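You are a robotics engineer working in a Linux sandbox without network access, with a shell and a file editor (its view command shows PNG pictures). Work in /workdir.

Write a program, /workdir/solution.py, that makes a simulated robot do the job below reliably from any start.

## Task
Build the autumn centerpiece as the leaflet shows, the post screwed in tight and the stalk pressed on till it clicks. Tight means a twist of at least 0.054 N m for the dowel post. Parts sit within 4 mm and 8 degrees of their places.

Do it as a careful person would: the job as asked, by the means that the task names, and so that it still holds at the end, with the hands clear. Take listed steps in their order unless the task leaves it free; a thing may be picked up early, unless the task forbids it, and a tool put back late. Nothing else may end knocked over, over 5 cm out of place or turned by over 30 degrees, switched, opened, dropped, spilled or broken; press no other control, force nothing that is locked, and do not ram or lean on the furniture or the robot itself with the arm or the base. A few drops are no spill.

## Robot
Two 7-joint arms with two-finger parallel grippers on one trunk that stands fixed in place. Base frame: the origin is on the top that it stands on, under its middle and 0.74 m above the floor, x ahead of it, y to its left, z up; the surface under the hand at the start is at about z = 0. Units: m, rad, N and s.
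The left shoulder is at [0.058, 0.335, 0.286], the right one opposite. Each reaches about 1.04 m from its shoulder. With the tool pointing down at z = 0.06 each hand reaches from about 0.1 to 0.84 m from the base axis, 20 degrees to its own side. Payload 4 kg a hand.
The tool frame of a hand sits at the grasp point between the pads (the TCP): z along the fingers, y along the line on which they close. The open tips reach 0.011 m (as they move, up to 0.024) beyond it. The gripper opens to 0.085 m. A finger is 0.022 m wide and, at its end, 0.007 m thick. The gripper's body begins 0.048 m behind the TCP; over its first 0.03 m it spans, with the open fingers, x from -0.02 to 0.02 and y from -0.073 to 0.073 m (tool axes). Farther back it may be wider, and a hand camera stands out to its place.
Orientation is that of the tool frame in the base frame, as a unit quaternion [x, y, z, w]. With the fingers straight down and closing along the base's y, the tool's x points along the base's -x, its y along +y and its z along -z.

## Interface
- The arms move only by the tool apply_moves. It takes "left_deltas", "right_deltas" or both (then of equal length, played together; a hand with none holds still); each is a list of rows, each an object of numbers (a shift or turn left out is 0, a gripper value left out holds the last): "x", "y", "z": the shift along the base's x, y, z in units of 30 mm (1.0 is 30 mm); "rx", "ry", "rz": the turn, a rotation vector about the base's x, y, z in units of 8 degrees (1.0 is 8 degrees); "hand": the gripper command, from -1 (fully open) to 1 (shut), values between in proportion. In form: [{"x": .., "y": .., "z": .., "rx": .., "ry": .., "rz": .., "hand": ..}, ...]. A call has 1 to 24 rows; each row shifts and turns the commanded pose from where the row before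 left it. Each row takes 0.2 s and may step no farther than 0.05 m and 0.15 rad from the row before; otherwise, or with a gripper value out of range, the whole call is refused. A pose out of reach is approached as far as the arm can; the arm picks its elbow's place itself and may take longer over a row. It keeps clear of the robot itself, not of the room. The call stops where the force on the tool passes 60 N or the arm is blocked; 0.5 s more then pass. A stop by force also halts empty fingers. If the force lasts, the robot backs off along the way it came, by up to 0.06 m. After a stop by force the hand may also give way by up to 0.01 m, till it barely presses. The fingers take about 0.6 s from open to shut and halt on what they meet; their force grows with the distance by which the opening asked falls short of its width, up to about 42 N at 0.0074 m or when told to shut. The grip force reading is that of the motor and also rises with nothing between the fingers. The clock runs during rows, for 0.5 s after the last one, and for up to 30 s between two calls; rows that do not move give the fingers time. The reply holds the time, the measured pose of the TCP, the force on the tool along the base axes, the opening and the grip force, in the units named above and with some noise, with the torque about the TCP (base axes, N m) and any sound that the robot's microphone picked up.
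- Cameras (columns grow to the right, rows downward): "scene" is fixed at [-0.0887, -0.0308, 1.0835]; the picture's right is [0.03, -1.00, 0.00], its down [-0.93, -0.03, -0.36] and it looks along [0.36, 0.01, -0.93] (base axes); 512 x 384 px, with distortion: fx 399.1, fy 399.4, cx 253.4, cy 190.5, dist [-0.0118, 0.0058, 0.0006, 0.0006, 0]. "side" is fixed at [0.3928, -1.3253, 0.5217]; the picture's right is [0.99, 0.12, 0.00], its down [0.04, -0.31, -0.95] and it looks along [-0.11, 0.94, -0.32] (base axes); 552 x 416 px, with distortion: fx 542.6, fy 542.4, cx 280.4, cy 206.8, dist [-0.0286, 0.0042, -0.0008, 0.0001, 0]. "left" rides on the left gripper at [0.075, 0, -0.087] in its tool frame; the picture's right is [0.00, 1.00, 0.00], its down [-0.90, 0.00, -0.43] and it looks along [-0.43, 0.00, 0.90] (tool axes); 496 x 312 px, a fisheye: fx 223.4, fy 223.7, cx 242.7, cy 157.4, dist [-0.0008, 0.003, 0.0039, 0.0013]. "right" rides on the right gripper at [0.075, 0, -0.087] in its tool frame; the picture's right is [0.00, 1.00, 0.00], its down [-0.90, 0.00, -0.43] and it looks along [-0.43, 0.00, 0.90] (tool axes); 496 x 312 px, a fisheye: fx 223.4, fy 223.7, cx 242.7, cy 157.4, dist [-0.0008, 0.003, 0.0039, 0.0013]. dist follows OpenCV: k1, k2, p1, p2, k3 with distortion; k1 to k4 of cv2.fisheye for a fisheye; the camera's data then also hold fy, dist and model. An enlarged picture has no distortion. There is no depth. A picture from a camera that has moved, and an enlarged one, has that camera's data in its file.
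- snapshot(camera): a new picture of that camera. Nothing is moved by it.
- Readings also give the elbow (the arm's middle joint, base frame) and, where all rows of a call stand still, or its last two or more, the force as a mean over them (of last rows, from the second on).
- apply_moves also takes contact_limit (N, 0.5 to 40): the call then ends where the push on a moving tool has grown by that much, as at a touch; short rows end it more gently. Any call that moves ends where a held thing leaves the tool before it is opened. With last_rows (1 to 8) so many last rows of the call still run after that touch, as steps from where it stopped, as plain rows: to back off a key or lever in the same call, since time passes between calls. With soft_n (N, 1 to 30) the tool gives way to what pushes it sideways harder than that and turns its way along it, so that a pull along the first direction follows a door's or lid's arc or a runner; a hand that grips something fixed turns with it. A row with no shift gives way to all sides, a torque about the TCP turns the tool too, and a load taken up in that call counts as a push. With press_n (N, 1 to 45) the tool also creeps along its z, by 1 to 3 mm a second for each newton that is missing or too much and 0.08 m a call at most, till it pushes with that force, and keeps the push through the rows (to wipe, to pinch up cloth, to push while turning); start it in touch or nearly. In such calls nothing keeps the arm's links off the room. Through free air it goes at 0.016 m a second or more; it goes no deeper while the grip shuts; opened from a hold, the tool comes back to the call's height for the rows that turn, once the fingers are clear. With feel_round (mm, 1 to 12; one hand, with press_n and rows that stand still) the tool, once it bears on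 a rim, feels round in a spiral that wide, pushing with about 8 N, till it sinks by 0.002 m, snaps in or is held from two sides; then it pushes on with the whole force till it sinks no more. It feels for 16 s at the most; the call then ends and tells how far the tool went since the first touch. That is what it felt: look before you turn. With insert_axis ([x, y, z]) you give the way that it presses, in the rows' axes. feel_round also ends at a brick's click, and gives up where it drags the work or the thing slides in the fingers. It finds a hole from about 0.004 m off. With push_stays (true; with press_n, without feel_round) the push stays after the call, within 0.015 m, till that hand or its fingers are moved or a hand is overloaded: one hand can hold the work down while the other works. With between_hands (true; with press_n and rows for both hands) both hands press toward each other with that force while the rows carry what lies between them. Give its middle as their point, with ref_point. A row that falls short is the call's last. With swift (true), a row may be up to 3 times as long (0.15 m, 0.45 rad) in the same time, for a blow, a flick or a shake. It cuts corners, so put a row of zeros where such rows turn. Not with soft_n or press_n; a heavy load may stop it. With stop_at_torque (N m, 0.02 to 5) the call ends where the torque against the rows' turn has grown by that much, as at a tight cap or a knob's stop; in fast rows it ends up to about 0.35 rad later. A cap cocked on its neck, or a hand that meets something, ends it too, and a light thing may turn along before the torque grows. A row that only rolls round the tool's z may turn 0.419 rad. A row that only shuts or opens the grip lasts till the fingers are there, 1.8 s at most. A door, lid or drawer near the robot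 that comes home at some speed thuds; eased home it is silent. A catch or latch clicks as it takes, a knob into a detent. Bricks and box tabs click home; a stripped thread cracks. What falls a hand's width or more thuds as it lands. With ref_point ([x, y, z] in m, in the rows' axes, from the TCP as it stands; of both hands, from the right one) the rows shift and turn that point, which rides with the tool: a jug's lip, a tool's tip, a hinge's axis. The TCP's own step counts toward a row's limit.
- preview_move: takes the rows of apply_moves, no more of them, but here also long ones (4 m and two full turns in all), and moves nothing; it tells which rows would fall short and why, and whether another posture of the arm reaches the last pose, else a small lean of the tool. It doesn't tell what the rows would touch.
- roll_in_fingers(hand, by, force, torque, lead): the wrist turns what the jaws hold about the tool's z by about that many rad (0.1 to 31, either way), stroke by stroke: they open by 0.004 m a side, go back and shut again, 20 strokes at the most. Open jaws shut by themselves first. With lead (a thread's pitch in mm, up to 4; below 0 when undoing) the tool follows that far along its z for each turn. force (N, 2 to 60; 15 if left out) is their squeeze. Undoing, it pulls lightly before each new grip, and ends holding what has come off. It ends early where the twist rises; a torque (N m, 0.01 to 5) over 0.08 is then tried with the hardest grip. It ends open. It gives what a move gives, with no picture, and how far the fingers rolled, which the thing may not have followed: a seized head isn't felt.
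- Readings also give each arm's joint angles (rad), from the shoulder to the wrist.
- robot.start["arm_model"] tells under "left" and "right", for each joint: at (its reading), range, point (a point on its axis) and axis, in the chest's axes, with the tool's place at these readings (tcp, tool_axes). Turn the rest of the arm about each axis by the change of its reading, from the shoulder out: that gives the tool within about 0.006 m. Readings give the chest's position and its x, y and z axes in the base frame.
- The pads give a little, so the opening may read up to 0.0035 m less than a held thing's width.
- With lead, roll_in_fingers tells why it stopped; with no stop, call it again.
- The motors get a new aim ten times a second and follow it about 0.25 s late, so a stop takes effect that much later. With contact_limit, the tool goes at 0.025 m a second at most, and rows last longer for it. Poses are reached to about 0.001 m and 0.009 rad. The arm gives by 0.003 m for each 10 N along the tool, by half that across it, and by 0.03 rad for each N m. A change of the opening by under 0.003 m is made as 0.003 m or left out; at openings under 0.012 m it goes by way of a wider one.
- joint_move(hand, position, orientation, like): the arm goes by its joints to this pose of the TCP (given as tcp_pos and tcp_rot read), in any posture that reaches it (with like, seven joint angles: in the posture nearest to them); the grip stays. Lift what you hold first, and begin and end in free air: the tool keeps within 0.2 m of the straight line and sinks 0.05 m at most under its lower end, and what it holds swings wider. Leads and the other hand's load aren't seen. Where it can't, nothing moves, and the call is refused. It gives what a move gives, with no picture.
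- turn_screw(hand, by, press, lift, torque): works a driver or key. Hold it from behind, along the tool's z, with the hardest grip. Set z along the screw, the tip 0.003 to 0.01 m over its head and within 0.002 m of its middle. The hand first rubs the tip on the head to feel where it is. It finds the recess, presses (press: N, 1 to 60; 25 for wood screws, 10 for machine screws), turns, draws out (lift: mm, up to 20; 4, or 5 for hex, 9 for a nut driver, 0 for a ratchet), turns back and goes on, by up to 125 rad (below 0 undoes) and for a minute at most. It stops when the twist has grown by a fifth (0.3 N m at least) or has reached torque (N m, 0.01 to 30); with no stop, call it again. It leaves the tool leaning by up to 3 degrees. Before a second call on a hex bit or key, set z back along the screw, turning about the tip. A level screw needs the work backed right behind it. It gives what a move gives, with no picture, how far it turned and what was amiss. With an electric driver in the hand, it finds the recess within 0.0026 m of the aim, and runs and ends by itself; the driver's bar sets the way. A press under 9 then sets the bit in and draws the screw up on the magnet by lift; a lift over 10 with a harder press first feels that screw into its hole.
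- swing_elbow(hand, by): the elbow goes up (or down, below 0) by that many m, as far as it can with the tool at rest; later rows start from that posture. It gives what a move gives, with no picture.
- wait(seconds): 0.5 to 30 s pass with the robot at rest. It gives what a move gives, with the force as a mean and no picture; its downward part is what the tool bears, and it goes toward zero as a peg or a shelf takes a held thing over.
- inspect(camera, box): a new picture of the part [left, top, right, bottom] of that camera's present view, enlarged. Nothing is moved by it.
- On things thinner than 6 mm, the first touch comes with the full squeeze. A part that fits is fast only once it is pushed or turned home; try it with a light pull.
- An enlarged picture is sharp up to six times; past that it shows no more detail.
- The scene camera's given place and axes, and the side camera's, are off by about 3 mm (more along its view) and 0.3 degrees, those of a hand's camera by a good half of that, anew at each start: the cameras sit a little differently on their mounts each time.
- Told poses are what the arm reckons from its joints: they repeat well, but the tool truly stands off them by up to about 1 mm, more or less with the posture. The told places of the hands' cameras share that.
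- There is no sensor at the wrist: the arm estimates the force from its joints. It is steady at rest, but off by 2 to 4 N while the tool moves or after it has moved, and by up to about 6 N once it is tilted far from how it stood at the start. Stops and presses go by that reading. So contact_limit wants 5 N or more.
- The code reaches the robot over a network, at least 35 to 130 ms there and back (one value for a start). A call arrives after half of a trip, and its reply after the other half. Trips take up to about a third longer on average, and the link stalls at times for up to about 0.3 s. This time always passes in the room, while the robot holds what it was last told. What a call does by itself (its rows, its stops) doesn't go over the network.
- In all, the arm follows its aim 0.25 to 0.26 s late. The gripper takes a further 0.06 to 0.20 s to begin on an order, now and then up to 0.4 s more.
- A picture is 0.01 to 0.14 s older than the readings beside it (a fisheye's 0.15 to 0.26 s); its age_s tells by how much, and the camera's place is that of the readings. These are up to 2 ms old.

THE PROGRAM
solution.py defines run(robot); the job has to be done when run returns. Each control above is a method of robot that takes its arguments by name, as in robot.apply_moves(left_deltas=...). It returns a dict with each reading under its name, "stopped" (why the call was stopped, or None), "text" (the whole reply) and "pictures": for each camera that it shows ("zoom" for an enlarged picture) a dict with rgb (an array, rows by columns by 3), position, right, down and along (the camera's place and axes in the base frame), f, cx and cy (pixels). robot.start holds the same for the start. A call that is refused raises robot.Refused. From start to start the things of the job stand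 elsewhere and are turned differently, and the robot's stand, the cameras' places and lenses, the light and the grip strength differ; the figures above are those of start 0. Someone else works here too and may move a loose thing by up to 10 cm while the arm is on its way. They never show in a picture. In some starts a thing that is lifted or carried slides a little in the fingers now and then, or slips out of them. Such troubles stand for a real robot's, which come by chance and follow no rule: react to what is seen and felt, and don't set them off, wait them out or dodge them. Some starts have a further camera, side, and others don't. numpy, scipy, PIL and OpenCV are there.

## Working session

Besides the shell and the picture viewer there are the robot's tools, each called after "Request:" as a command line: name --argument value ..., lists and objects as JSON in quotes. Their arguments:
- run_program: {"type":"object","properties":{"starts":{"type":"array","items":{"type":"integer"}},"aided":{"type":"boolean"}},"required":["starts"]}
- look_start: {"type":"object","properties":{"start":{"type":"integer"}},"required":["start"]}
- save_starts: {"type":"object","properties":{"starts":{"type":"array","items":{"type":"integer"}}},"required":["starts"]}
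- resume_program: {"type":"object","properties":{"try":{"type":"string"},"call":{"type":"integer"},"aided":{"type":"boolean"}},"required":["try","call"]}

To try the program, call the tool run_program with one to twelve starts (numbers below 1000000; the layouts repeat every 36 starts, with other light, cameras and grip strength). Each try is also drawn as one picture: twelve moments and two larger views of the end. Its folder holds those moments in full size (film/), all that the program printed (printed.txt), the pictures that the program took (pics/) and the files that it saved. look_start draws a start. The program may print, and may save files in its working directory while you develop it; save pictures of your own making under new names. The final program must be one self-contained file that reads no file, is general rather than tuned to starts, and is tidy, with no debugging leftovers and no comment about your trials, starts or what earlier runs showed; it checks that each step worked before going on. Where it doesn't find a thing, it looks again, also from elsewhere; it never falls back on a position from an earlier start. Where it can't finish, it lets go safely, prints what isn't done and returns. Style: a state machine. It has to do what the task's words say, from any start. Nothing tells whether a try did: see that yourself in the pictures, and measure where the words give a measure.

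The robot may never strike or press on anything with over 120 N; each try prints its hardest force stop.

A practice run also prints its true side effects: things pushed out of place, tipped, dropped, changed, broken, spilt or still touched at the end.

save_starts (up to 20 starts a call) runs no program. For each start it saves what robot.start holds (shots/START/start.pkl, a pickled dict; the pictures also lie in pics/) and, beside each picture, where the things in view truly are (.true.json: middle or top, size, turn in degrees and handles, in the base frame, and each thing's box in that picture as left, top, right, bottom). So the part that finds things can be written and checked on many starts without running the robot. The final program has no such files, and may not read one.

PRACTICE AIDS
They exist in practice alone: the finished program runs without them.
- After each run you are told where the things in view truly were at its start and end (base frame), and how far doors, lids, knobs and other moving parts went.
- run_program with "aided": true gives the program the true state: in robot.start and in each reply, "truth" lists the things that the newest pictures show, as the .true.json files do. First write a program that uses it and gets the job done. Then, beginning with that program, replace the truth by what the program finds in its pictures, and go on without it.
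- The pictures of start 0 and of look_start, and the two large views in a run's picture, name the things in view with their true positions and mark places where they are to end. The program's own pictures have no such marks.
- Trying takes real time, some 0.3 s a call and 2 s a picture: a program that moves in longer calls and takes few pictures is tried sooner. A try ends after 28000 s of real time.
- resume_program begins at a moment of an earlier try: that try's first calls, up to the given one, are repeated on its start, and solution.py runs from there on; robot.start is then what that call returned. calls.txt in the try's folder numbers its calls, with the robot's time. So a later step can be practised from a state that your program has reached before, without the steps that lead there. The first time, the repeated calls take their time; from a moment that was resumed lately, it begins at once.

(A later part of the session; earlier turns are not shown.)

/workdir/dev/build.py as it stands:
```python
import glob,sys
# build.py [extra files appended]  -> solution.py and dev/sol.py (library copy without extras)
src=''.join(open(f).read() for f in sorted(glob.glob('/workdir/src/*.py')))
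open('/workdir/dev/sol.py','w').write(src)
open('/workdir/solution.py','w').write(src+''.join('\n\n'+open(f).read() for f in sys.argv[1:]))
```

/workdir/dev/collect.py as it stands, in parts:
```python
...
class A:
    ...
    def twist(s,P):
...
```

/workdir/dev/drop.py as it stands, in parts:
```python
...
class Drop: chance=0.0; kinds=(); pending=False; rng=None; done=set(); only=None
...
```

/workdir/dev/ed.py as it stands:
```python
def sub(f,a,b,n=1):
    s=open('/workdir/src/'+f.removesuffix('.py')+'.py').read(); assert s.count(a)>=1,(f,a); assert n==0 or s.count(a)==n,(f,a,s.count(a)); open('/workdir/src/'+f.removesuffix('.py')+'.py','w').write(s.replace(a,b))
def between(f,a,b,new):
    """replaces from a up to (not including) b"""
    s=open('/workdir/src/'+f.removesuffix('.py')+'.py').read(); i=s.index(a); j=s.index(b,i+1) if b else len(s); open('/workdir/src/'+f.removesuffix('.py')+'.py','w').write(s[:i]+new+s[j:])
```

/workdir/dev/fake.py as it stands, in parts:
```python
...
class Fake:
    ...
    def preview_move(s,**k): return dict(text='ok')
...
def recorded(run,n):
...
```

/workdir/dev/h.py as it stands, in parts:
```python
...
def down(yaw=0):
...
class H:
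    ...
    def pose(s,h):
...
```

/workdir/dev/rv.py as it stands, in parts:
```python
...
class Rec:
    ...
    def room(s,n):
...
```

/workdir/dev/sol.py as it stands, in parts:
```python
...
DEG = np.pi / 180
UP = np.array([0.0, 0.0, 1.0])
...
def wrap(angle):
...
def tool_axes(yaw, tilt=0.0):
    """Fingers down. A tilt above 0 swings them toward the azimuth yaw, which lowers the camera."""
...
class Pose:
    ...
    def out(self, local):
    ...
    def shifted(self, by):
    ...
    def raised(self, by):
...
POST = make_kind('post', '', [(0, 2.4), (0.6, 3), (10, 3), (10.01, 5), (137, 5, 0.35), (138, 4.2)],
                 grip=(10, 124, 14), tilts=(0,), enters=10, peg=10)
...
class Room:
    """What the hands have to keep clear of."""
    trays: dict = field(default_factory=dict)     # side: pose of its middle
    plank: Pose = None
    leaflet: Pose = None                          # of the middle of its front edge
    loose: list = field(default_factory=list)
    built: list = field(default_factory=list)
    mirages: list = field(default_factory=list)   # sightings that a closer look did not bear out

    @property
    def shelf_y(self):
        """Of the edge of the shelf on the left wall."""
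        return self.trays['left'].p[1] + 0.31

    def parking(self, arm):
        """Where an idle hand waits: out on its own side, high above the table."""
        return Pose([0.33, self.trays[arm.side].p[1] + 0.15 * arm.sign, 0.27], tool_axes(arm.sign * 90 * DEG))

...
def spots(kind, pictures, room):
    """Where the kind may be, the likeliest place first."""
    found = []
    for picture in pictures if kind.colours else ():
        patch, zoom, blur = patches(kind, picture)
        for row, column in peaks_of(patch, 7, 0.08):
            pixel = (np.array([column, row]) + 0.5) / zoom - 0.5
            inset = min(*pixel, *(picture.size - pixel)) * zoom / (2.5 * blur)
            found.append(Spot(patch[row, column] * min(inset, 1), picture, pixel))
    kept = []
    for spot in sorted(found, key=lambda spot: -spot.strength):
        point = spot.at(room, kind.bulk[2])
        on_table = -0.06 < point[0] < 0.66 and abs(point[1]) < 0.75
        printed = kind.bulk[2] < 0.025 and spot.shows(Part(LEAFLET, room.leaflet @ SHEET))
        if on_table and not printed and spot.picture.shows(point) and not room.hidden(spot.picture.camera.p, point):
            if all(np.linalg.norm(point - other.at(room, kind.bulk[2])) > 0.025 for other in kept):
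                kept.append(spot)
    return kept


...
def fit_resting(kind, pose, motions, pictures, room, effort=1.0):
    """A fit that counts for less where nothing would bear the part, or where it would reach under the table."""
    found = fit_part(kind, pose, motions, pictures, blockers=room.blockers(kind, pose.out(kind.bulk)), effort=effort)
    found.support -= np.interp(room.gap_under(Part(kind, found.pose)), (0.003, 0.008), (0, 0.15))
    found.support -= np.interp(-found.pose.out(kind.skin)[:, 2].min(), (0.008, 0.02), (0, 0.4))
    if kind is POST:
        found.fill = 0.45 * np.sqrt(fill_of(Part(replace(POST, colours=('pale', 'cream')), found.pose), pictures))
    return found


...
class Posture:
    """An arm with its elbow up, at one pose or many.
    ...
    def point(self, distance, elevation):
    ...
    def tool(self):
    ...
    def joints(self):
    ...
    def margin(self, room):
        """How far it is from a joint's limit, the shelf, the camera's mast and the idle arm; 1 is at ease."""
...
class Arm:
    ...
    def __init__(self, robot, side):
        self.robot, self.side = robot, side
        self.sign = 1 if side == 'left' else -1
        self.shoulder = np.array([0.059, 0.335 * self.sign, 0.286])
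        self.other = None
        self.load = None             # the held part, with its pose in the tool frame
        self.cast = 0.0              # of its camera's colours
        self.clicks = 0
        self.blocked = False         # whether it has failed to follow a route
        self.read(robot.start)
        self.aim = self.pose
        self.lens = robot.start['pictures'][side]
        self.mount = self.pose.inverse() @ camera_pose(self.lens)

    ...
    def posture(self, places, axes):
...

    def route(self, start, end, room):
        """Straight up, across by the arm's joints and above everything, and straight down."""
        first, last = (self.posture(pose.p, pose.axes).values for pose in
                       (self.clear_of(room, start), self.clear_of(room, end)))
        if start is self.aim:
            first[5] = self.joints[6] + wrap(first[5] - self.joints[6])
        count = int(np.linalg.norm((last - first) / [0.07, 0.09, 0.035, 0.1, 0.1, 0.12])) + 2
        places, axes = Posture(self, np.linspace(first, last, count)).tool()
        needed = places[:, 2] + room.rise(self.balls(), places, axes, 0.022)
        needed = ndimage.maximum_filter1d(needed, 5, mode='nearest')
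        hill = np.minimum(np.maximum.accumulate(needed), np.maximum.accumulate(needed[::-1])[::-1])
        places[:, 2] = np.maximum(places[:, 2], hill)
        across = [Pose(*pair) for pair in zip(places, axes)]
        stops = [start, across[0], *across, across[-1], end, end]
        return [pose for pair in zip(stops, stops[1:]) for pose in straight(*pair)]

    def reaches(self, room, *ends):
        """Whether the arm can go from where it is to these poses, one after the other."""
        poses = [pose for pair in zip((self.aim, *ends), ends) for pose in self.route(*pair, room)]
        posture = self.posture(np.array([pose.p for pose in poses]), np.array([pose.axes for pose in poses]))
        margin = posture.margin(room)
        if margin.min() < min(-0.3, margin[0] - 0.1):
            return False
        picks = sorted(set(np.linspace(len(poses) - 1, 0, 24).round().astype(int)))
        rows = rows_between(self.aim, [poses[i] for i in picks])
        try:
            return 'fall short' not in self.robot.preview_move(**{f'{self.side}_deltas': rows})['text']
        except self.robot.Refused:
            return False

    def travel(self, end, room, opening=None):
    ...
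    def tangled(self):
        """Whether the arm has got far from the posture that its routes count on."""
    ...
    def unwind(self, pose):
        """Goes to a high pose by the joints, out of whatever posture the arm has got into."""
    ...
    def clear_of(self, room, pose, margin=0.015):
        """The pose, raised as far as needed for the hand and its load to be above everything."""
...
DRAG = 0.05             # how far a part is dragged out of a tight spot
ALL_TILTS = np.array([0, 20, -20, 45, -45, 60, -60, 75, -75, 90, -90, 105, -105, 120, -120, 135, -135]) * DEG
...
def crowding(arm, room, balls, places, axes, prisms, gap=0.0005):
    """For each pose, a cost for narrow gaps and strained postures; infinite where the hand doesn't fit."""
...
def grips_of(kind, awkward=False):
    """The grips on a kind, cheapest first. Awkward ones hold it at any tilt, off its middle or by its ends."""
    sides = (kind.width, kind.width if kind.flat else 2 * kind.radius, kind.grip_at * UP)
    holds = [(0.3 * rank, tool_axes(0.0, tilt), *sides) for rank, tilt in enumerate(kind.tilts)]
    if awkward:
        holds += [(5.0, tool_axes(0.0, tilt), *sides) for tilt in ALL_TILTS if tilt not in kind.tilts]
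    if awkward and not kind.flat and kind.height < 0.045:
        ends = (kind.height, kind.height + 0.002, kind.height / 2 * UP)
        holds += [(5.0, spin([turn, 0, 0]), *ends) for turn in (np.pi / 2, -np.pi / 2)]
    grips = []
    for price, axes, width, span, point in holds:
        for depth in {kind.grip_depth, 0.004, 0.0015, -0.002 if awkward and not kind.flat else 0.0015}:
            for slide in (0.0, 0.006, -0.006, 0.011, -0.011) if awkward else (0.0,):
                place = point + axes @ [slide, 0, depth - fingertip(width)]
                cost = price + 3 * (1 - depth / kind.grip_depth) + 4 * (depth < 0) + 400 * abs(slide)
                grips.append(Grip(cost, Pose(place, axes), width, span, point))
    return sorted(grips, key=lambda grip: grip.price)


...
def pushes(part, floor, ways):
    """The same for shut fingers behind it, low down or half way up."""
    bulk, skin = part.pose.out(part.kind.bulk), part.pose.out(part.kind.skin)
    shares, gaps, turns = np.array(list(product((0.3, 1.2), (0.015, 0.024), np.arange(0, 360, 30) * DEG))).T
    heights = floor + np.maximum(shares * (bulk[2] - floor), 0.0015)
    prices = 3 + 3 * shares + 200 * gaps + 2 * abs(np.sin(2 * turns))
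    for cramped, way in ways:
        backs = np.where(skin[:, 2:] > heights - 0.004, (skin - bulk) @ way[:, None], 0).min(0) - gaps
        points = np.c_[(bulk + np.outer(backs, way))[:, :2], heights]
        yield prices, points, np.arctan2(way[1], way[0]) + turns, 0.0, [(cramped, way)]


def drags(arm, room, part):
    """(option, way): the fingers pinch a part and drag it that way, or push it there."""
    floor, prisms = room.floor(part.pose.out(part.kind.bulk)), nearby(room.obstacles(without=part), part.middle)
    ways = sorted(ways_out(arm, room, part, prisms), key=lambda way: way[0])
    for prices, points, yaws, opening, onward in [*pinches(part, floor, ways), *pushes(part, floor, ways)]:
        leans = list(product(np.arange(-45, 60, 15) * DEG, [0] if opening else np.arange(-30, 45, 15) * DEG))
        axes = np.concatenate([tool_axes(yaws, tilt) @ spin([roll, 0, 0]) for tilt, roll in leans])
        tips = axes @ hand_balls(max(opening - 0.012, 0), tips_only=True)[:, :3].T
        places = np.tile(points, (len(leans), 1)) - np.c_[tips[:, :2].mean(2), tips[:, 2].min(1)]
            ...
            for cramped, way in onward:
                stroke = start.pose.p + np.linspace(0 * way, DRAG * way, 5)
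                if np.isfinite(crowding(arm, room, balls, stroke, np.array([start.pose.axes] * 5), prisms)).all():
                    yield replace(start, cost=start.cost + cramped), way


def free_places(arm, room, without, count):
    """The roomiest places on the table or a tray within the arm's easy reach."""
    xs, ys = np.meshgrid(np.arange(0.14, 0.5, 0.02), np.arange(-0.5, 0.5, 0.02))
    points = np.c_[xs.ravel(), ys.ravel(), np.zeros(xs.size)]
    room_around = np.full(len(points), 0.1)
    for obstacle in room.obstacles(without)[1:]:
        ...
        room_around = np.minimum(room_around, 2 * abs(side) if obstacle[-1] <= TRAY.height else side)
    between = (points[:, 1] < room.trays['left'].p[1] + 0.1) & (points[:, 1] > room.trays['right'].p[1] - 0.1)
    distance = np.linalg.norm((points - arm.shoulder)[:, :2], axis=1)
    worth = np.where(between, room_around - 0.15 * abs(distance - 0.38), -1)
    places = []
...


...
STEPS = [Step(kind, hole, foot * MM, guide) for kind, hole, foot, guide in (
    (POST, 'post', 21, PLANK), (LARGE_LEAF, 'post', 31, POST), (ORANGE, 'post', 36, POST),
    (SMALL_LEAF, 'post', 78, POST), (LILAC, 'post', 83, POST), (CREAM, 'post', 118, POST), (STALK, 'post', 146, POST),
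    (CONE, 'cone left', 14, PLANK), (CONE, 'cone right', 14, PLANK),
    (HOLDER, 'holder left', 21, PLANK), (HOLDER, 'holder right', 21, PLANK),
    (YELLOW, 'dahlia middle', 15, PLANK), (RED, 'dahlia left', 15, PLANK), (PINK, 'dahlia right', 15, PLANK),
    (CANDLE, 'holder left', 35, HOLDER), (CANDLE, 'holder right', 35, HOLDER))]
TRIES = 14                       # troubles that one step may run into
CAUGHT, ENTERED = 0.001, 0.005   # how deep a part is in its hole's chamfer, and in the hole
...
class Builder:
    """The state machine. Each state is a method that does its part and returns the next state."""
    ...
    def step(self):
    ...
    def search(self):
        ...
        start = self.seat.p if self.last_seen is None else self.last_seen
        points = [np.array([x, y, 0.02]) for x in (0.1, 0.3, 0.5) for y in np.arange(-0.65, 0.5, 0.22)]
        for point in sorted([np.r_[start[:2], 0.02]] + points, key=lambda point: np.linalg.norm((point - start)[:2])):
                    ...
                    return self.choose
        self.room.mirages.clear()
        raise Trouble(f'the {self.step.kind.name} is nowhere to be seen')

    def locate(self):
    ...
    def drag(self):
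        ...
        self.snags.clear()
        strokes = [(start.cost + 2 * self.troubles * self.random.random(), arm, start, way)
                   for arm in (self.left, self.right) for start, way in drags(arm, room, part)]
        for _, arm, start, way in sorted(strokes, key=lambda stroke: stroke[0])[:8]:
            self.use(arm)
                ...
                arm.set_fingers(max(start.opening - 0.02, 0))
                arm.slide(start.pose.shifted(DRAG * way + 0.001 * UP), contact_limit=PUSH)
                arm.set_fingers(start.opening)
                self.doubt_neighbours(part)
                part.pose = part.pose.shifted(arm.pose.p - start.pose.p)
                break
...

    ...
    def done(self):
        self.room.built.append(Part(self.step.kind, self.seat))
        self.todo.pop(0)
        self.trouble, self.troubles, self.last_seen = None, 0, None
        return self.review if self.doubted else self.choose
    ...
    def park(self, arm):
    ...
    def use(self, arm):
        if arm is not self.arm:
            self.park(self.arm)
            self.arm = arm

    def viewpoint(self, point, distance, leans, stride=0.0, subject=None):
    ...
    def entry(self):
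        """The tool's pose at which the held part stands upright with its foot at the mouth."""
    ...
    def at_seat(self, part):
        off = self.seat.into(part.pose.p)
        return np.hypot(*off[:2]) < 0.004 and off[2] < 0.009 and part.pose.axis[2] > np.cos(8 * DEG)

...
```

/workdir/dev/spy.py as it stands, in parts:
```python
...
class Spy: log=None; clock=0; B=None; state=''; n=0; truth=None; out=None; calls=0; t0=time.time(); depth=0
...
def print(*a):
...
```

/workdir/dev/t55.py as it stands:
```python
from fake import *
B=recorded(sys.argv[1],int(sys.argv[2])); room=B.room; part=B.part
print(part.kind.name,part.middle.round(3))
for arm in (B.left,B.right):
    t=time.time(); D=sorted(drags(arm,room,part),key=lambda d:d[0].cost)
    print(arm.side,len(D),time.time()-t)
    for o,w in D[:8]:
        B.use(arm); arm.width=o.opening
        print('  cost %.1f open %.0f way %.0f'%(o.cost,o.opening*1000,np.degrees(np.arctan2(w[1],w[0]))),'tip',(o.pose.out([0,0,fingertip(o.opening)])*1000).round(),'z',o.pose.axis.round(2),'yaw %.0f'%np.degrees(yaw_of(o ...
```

```bash
cd /workdir/dev; python3 - <<'E'
from ed import *
# strokes
sub('f_plan',"(0.3, 1.2), (0.015, 0.024), np.arange","(0.3, 1.2), (0.015, 0.023, 0.031), np.arange")
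sub('f_plan','''    """(option, way): the fingers pinch a part and drag it that way, or push it there."""''','''    """(option, stroke): the fingers pinch a part and drag it along, or they push it."""''')
sub('f_plan','''                stroke = start.pose.p + np.linspace(0 * way, DRAG * way, 5)
                if np.isfinite(crowding(arm, room, balls, stroke, np.array([start.pose.axes] * 5), prisms)).all():
                    yield replace(start, cost=start.cost + cramped), way
''','''                stroke = (DRAG if opening else DRAG + 0.015) * way
                path = start.pose.p + np.linspace(0 * stroke, stroke, 5)
                if np.isfinite(crowding(arm, room, balls, path, np.array([start.pose.axes] * 5), prisms)).all():
                    yield replace(start, cost=start.cost + cramped), stroke
''')
sub('g_job','''arm, start, way)
                   for arm in (self.left, self.right) for start, way in drags(arm, room, part)]
        for _, arm, start, way in sorted(strokes, key=lambda stroke: stroke[0])[:8]:''','''arm, start, stroke)
                   for arm in (self.left, self.right) for start, stroke in drags(arm, room, part)]
        for _, arm, start, stroke in sorted(strokes, key=lambda entry: entry[0])[:12]:''')
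sub('g_job',"start.pose.shifted(DRAG * way + 0.001 * UP)","start.pose.shifted(stroke + 0.001 * UP)")
sub('g_job',"part.pose = part.pose.shifted(arm.pose.p - start.pose.p)","part.pose = part.pose.shifted(0.8 * (arm.pose.p - start.pose.p))")
# post
sub('g_job',"return np.hypot(*off[:2]) < 0.004 and off[2]","return np.hypot(*off[:2]) < 0.008 and off[2]")
sub('f_plan','''    if awkward:
        holds += [(5.0, tool_axes(0.0, tilt), *sides) for tilt in ALL_TILTS if tilt not in kind.tilts]
''','''    for tilt in ALL_TILTS if awkward else ():
        if kind is POST and abs(tilt) > 40 * DEG:       # low down, and best with the camera on the side of its foot
            holds.append((3.0 if 0 < tilt < 70 * DEG else 7.0, tool_axes(0.0, tilt), *sides[:2], 0.065 * UP))
        elif tilt not in kind.tilts:
            holds.append((5.0, tool_axes(0.0, tilt), *sides))
''')
# vain searches
sub('d1_room','''    mirages: list = field(default_factory=list)   # sightings that a closer look did not bear out
''','''    mirages: list = field(default_factory=list)   # sightings that a closer look did not bear out
    sought: list = field(default_factory=list)    # a kind for each search in vain; fainter sightings count then
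''')
sub('d2_find','''    found.support -= np.interp(-found.pose.out(kind.skin)[:, 2].min(), (0.008, 0.02), (0, 0.4))
''','''    found.support -= np.interp(-found.pose.out(kind.skin)[:, 2].min(), (0.008, 0.02), (0, 0.4))
    found.support += 0.05 * min(room.sought.count(kind), 3)
''')
sub('g_job','''        self.room.mirages.clear()
''','''        self.room.mirages.clear()
        self.room.sought.append(self.step.kind)
''')
sub('g_job','''        self.todo.pop(0)
        self.trouble,''','''        self.room.sought.clear()
        self.todo.pop(0)
        self.trouble,''')
sub('g_job',"TRIES = 14 ","TRIES = 20 ")
# ranges
sub('d1_room','''    def parking(self, arm):''','''    def span(self, right, left):
        """The range of y that reaches so far beyond the middles of the two trays."""
        return self.trays['right'].p[1] - right, self.trays['left'].p[1] + left

    def parking(self, arm):''')
sub('g_job',"for y in np.arange(-0.65, 0.5, 0.22)]","for y in np.linspace(*self.room.span(0.3, 0.2), 6)]")
sub('f_plan',"np.arange(-0.5, 0.5, 0.02))","np.arange(*room.span(0.1, 0.1), 0.02))")
sub('f_plan','''    between = (points[:, 1] < room.trays['left'].p[1] + 0.1) & (points[:, 1] > room.trays['right'].p[1] - 0.1)
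''','')
sub('f_plan',"worth = np.where(between, room_around - 0.15 * abs(distance - 0.38), -1)","worth = room_around - 0.15 * abs(distance - 0.38)")
sub('d2_find','''    kept = []
    for spot in sorted(found''','''    kept, (right, left) = [], room.span(0.45, 0.4)
    for spot in sorted(found''')
sub('d2_find',"and abs(point[1]) < 0.75","and right < point[1] < left")
# wound-up arm
sub('e_arm','''        self.blocked = False         # whether it has failed to follow a route
''','''        self.blocked = False         # whether it has failed to follow a route
        self.balked = False          # whether its last preview met a joint's end
''')
sub('e_arm','''            return 'fall short' not in self.robot.preview_move(**{f'{self.side}_deltas': rows})['text']
        except self.robot.Refused:
            return False
''','''            text = self.robot.preview_move(**{f'{self.side}_deltas': rows})['text']
        except self.robot.Refused:
            return False
        self.balked = 'at its end' in text
        return 'fall short' not in text
''')
sub('e_arm',"        self.blocked = False\n        self.slide","        self.blocked = self.balked = False\n        self.slide")
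sub('g_job','''        if arm is not self.arm:
            self.park(self.arm)
            self.arm = arm
''','''        """Makes way for an empty arm, and gets it ready."""
        if arm is not self.arm:
            self.park(self.arm)
            self.arm = arm
        if arm.balked and arm.tangled():
            arm.unwind(self.room.parking(arm).raised(0.09))
''')
E
sed -i "s/log('    preview:',r\['text'\]\[:150\].replace('\\\\n',' '))/log('    preview:',r['text'][:150].replace('\\\\n',' '),'joints',Spy.B.arm.joints,'nominal',Spy.B.arm.posture(Spy.B.arm.pose.p,Spy.B.arm.pose.axes).joints())/" spy.py; grep -n "preview:" spy.py | cut -c1-250; cd ..; python3 dev/build.py; cd dev; python3 t55.py 036_start32 75; grep -n "preview:" ../runs/03[0-4]*/log.txt | grep "joint 1" | cut -c1-140
```

```text
41:                if Spy.clock!=getattr(Spy,'pv',0): log('    preview:',r['text'][:150].replace('\n',' '),'joints',Spy.B.arm.joints,'nominal',Spy.B.arm.posture(Spy.B.arm.pose.p,Spy.B.arm.pose.axes).joints())
red dahlia [0.18 0.4  0.01]
left 0 3.9561500549316406
right 2 0.9654674530029297
  cost 44.9 open 0 way -80 tip [179. 426.  23.] z [-0.04  0.25 -0.97] yaw -170 False
  cost 49.5 open 0 way -100 tip [192. 427.  23.] z [ 0.04  0.25 -0.97] yaw 170 False
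../runs/034_start120/log.txt:45:  324     preview: right hand would fall short: row 15, 16, 17, 18, 19, 20, 21, 22, 23, 24 (row 15: joint 1 
../runs/034_start146/log.txt:20:   98     preview: left hand would fall short: row 21, 22, 23, 24 (row 21: joint 1 at its end (1 is at the s
../runs/034_start146/log.txt:42:  310     preview: left hand would fall short: row 24 (row 24: joint 1, 7 at its end (1 is at the shoulder);
../runs/034_start146/log.txt:54:  378     preview: left hand would fall short: row 11 (row 11: joint 1 at its end (1 is at the shoulder); sh
../runs/034_start146/log.txt:57:  394     preview: left hand would fall short: row 14, 15, 16, 17 (row 14: joint 1 at its end (1 is at the s
../runs/034_start146/log.txt:89:  557     preview: left hand would fall short: row 22, 23, 24 (row 22: joint 1 at its end (1 is at the shoul
../runs/034_start146/log.txt:137:  870     preview: left hand would fall short: row 15, 17 (row 15: joint 1 at its end (1 is at the shoulder
../runs/034_start146/log.txt:170: 1095     preview: left hand would fall short: row 6, 7, 8, 9, 11 (row 6: joint 1 at its end (1 is at the s
../runs/034_start148/log.txt:19:  101     preview: left hand would fall short: row 21, 22, 23, 24 (row 21: joint 1 at its end (1 is at the s
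../runs/034_start148/log.txt:42:  307     preview: left hand would fall short: row 9, 10, 11 (row 9: joint 1 at its end (1 is at the shoulde
```

```bash
cd /workdir/dev; cat > t58.py <<'E'
from fake import *
B=recorded('036_start32',75); room=B.room; part=B.part; arm=B.right
o,w=sorted(drags(arm,room,part),key=lambda d:d[0].cost)[0]
B.use(arm); arm.width=0
poses=arm.route(arm.aim,o.pose,room)
P=arm.posture(np.array([p.p for p in poses]),np.array([p.axes for p in poses])); m=P.margin(room)
W=P.point(P.distance,P.elevation)
print(room.parking(B.left).p*1000)
for i in range(0,len(poses),2): print(i,(poses[i].p*1000).round(),(W[i]*1000).round(),'m %.2f d %.3f roll %.2f bend %.2f twist %.2f'%(m[i],P.distance[i],P.roll[i],P.bend[i],P.twist[i]))
E
python3 t58.py
```

```text
[330.   329.57 270.  ]
0 [ 330. -580.  270.] [ 330. -580.  580.] m 2.26 d 0.469 roll -0.00 bend 1.18 twist 2.31
2 [ 349. -571.  269.] [ 348. -571.  578.] m 2.58 d 0.474 roll 0.00 bend 1.18 twist 2.22
4 [ 385. -550.  266.] [ 382. -550.  576.] m 3.23 d 0.485 roll 0.01 bend 1.17 twist 2.06
6 [ 421. -524.  263.] [ 416. -525.  572.] m 3.87 d 0.495 roll 0.01 bend 1.17 twist 1.90
8 [ 454. -493.  259.] [ 447. -495.  568.] m 4.52 d 0.506 roll 0.02 bend 1.17 twist 1.74
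10 [ 485. -457.  254.] [ 476. -461.  564.] m 4.57 d 0.517 roll 0.02 bend 1.16 twist 1.58
12 [ 512. -417.  258.] [ 502. -423.  567.] m 4.59 d 0.532 roll 0.03 bend 1.18 twist 1.42
14 [ 525. -395.  310.] [ 513. -402.  619.] m 3.69 d 0.567 roll 0.03 bend 1.35 twist 1.33
16 [ 546. -349.  311.] [ 533. -358.  620.] m 3.36 d 0.581 roll 0.03 bend 1.36 twist 1.17
18 [ 563. -299.  311.] [ 549. -310.  620.] m 3.04 d 0.593 roll 0.04 bend 1.38 twist 1.01
20 [ 574. -246.  311.] [ 560. -260.  620.] m 2.71 d 0.606 roll 0.04 bend 1.39 twist 0.84
22 [ 580. -190.  311.] [ 565. -208.  620.] m 2.39 d 0.619 roll 0.05 bend 1.41 twist 0.68
24 [ 580. -132.  311.] [ 565. -154.  620.] m 2.06 d 0.633 roll 0.05 bend 1.43 twist 0.51
26 [574. -73. 311.] [559. -98. 619.] m 1.73 d 0.646 roll 0.05 bend 1.45 twist 0.35
28 [561. -13. 311.] [546. -43. 619.] m 1.41 d 0.659 roll 0.06 bend 1.47 twist 0.19
30 [541.  46. 311.] [527.  13. 619.] m 1.09 d 0.672 roll 0.06 bend 1.50 twist 0.02
32 [514. 105. 311.] [502.  67. 618.] m 0.77 d 0.684 roll 0.07 bend 1.53 twist -0.14
34 [489. 148. 289.] [479. 106. 595.] m 0.79 d 0.683 roll 0.07 bend 1.48 twist -0.26
36 [471. 177. 238.] [462. 132. 544.] m 1.17 d 0.668 roll 0.07 bend 1.34 twist -0.33
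38 [451. 204. 186.] [443. 157. 492.] m 1.45 d 0.657 roll 0.08 bend 1.21 twist -0.41
40 [417. 244. 165.] [412. 193. 470.] m 0.17 d 0.661 roll 0.08 bend 1.17 twist -0.52
42 [367. 295. 165.] [365. 237. 469.] m -1.58 d 0.674 roll 0.09 bend 1.20 twist -0.69
44 [311. 341. 163.] [313. 277. 465.] m -2.52 d 0.687 roll 0.09 bend 1.22 twist -0.85
46 [248. 383. 163.] [255. 312. 464.] m -1.10 d 0.699 roll 0.09 bend 1.25 twist -1.02
48 [180. 420. 162.] [194. 341. 461.] m 0.08 d 0.712 roll 0.10 bend 1.28 twist -1.18
50 [180. 420. 124.] [194. 341. 423.] m 0.30 d 0.703 roll 0.10 bend 1.18 twist -1.17
52 [180. 420.  46.] [194. 341. 345.] m 0.35 d 0.692 roll 0.11 bend 1.01 twist -1.15
```

```bash
cd /workdir/dev; python3 - <<'E'
from ed import *
between('e_arm','    def route(self, start, end, room):','        needed = places[:, 2] + room.rise','''    def margins(self, poses, room):
        places, axes = np.array([pose.p for pose in poses]), np.array([pose.axes for pose in poses])
        return self.posture(places, axes).margin(room)

    def route(self, start, end, room):
        """The direct sweep, or one with the arm drawn in where that keeps it much more at ease."""
        direct = self.sweep(start, end, room, np.inf)
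        ease = self.margins(direct, room).min() if room.trays else 0
        if ease > -0.3:
            return direct
        drawn_in = self.sweep(start, end, room, 0.45)
        return drawn_in if self.margins(drawn_in, room).min() > ease + 0.3 else direct

    def sweep(self, start, end, room, reach):
        """Straight up, across by the joints within a reach of the shoulder and above everything, and straight down."""
        first, last = (self.posture(pose.p, pose.axes).values for pose in
                       (self.clear_of(room, start), self.clear_of(room, end)))
        if start is self.aim:
            first[5] = self.joints[6] + wrap(first[5] - self.joints[6])
        corners, values = np.array([first, first, last, last]), []
        corners[1:3, 2] = np.minimum(corners[1:3, 2], reach)
        for one, other in zip(corners, corners[1:]):
            count = np.ceil(np.linalg.norm((other - one) / [0.07, 0.09, 0.035, 0.1, 0.1, 0.12]))
            values += list(np.linspace(one, other, int(count), endpoint=False))
        places, axes = Posture(self, np.array(values + [last])).tool()
''')
sub('e_arm','''        posture = self.posture(np.array([pose.p for pose in poses]), np.array([pose.axes for pose in poses]))
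        margin = posture.margin(room)
''','''        margin = self.margins(poses, room)
''')
E
cd ..; python3 dev/build.py; cd dev; python3 t55.py 036_start32 75; python3 t58.py | tail -22; cat drop.py
```

```text
red dahlia [0.18 0.4  0.01]
left 0 2.223862409591675
right 2 0.781182050704956
  cost 44.9 open 0 way -80 tip [179. 426.  23.] z [-0.04  0.25 -0.97] yaw -170 False
  cost 49.5 open 0 way -100 tip [192. 427.  23.] z [ 0.04  0.25 -0.97] yaw 170 True
24 [ 362. -210.  168.] [ 448. -196.  465.] m 4.47 d 0.450 roll 0.05 bend 1.14 twist 0.53
26 [ 346. -181.  164.] [ 436. -157.  459.] m 4.51 d 0.452 roll 0.06 bend 1.15 twist 0.37
28 [ 327. -153.  164.] [ 420. -118.  457.] m 4.62 d 0.454 roll 0.06 bend 1.17 twist 0.20
30 [ 317. -140.  206.] [ 411. -100.  498.] m 4.47 d 0.473 roll 0.06 bend 1.31 twist 0.11
32 [ 294. -117.  210.] [389. -64. 500.] m 4.27 d 0.477 roll 0.07 bend 1.34 twist -0.05
34 [268. -96. 210.] [363. -31. 498.] m 4.14 d 0.479 roll 0.07 bend 1.36 twist -0.21
36 [241. -78. 210.] [334.  -0. 495.] m 4.03 d 0.481 roll 0.07 bend 1.38 twist -0.38
38 [219. -67. 189.] [309.  21. 472.] m 4.36 d 0.473 roll 0.08 bend 1.33 twist -0.50
40 [197. -57. 159.] [284.  40. 440.] m 4.18 d 0.463 roll 0.08 bend 1.25 twist -0.61
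42 [167. -47. 159.] [247.  62. 437.] m 3.36 d 0.465 roll 0.09 bend 1.27 twist -0.78
44 [135. -41. 159.] [208.  81. 434.] m 2.53 d 0.466 roll 0.09 bend 1.29 twist -0.94
46 [104. -38. 159.] [167.  95. 431.] m 1.70 d 0.467 roll 0.10 bend 1.30 twist -1.10
48 [ 94. -13. 159.] [149. 116. 435.] m 1.39 d 0.483 roll 0.10 bend 1.31 twist -1.19
50 [104.  38. 159.] [155. 146. 444.] m 1.87 d 0.516 roll 0.10 bend 1.32 twist -1.19
52 [114.  91. 158.] [161. 176. 452.] m 1.72 d 0.547 roll 0.10 bend 1.31 twist -1.19
54 [125. 144. 150.] [167. 206. 451.] m 1.20 d 0.576 roll 0.10 bend 1.29 twist -1.18
56 [136. 200. 135.] [173. 236. 440.] m 0.76 d 0.603 roll 0.10 bend 1.25 twist -1.18
58 [147. 257. 127.] [179. 266. 434.] m 0.01 d 0.631 roll 0.10 bend 1.23 twist -1.18
60 [160. 318. 127.] [185. 296. 434.] m -0.35 d 0.661 roll 0.10 bend 1.21 twist -1.18
62 [173. 385. 127.] [191. 326. 430.] m 0.09 d 0.689 roll 0.10 bend 1.19 twist -1.17
64 [180. 420. 127.] [194. 341. 425.] m 0.28 d 0.704 roll 0.10 bend 1.19 twist -1.17
66 [180. 420.  46.] [194. 341. 345.] m 0.35 d 0.692 roll 0.11 bend 1.01 twist -1.15
# practice-only: drops parts in mid-carry
class Drop: chance=0.0; kinds=(); pending=False; rng=None; done=set(); only=None
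_travel=Arm.travel
def travel(s,end,room,opening=None):
    B=Spy.B
    if s.load is not None and Spy.state=='carry' and B.step.name not in Drop.done:
        Drop.done.add(B.step.name)
        Drop.rng=Drop.rng or np.random.default_rng(int(abs(room.plank.p[1])*1e7))
        if Drop.rng.random()<Drop.chance or s.load.kind in Drop.kinds:
            P=s.route(s.aim,end,room); k=max(2,int(Drop.rng.uniform(0.15,1)*len(P)))
            s.play(P[:k-1]); s.play(P[k-1:k+1],0.085); s.set_fingers(0); log('    DROPPED at',s.pose.p*1000)
            raise Trouble('dropped on purpose')
    return _travel(s,end,room,opening)
Arm.travel=travel
_survey=Builder.survey
def survey(s):
    r=_survey(s)
    if Drop.only: s.todo=[STEPS[i] for i in Drop.only]
    return r
Builder.survey=survey
```

```bash
cd /workdir/dev; python3 - <<'E'
from ed import *
sub('e_arm','''        direct = self.sweep(start, end, room, np.inf)
        ease = self.margins(direct, room).min() if room.trays else 0
        if ease > -0.3:
            return direct
        drawn_in = self.sweep(start, end, room, 0.45)
        return drawn_in if self.margins(drawn_in, room).min() > ease + 0.3 else direct
''','''        def ease(poses):
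            return self.margins(poses, room).min()
        direct = self.sweep(start, end, room, np.inf)
        if not room.trays or ease(direct) > -0.3:
            return direct
        drawn_in = max((self.sweep(start, end, room, reach) for reach in (0.44, 0.5, 0.56)), key=ease)
        return drawn_in if ease(drawn_in) > ease(direct) + 0.3 else direct
''')
E
cd ..; python3 dev/build.py; cd dev; python3 t55.py 036_start32 75
cat > /tmp/cfg.py <<'E'
Spy.cap=1300
_sv=Builder.survey
def survey(s):
    r=_sv(s)
    if s.room.trays['left'].p[1]<0.2 and abs(s.room.plank.p[1]+0.13)<0.02: s.todo=[STEPS[12]]
    else: s.todo=[STEPS[0]]; Drop.kinds=(POST,)
    return r
Builder.survey=survey
Builder.doubt_neighbours=lambda s,p:None
E
cd ..; python3 dev/build.py dev/spy.py dev/drop.py /tmp/cfg.py
```

```text
red dahlia [0.18 0.4  0.01]
left 0 3.2071139812469482
right 2 1.2088756561279297
  cost 44.9 open 0 way -80 tip [179. 426.  23.] z [-0.04  0.25 -0.97] yaw -170 False
  cost 49.5 open 0 way -100 tip [192. 427.  23.] z [ 0.04  0.25 -0.97] yaw 170 True
```

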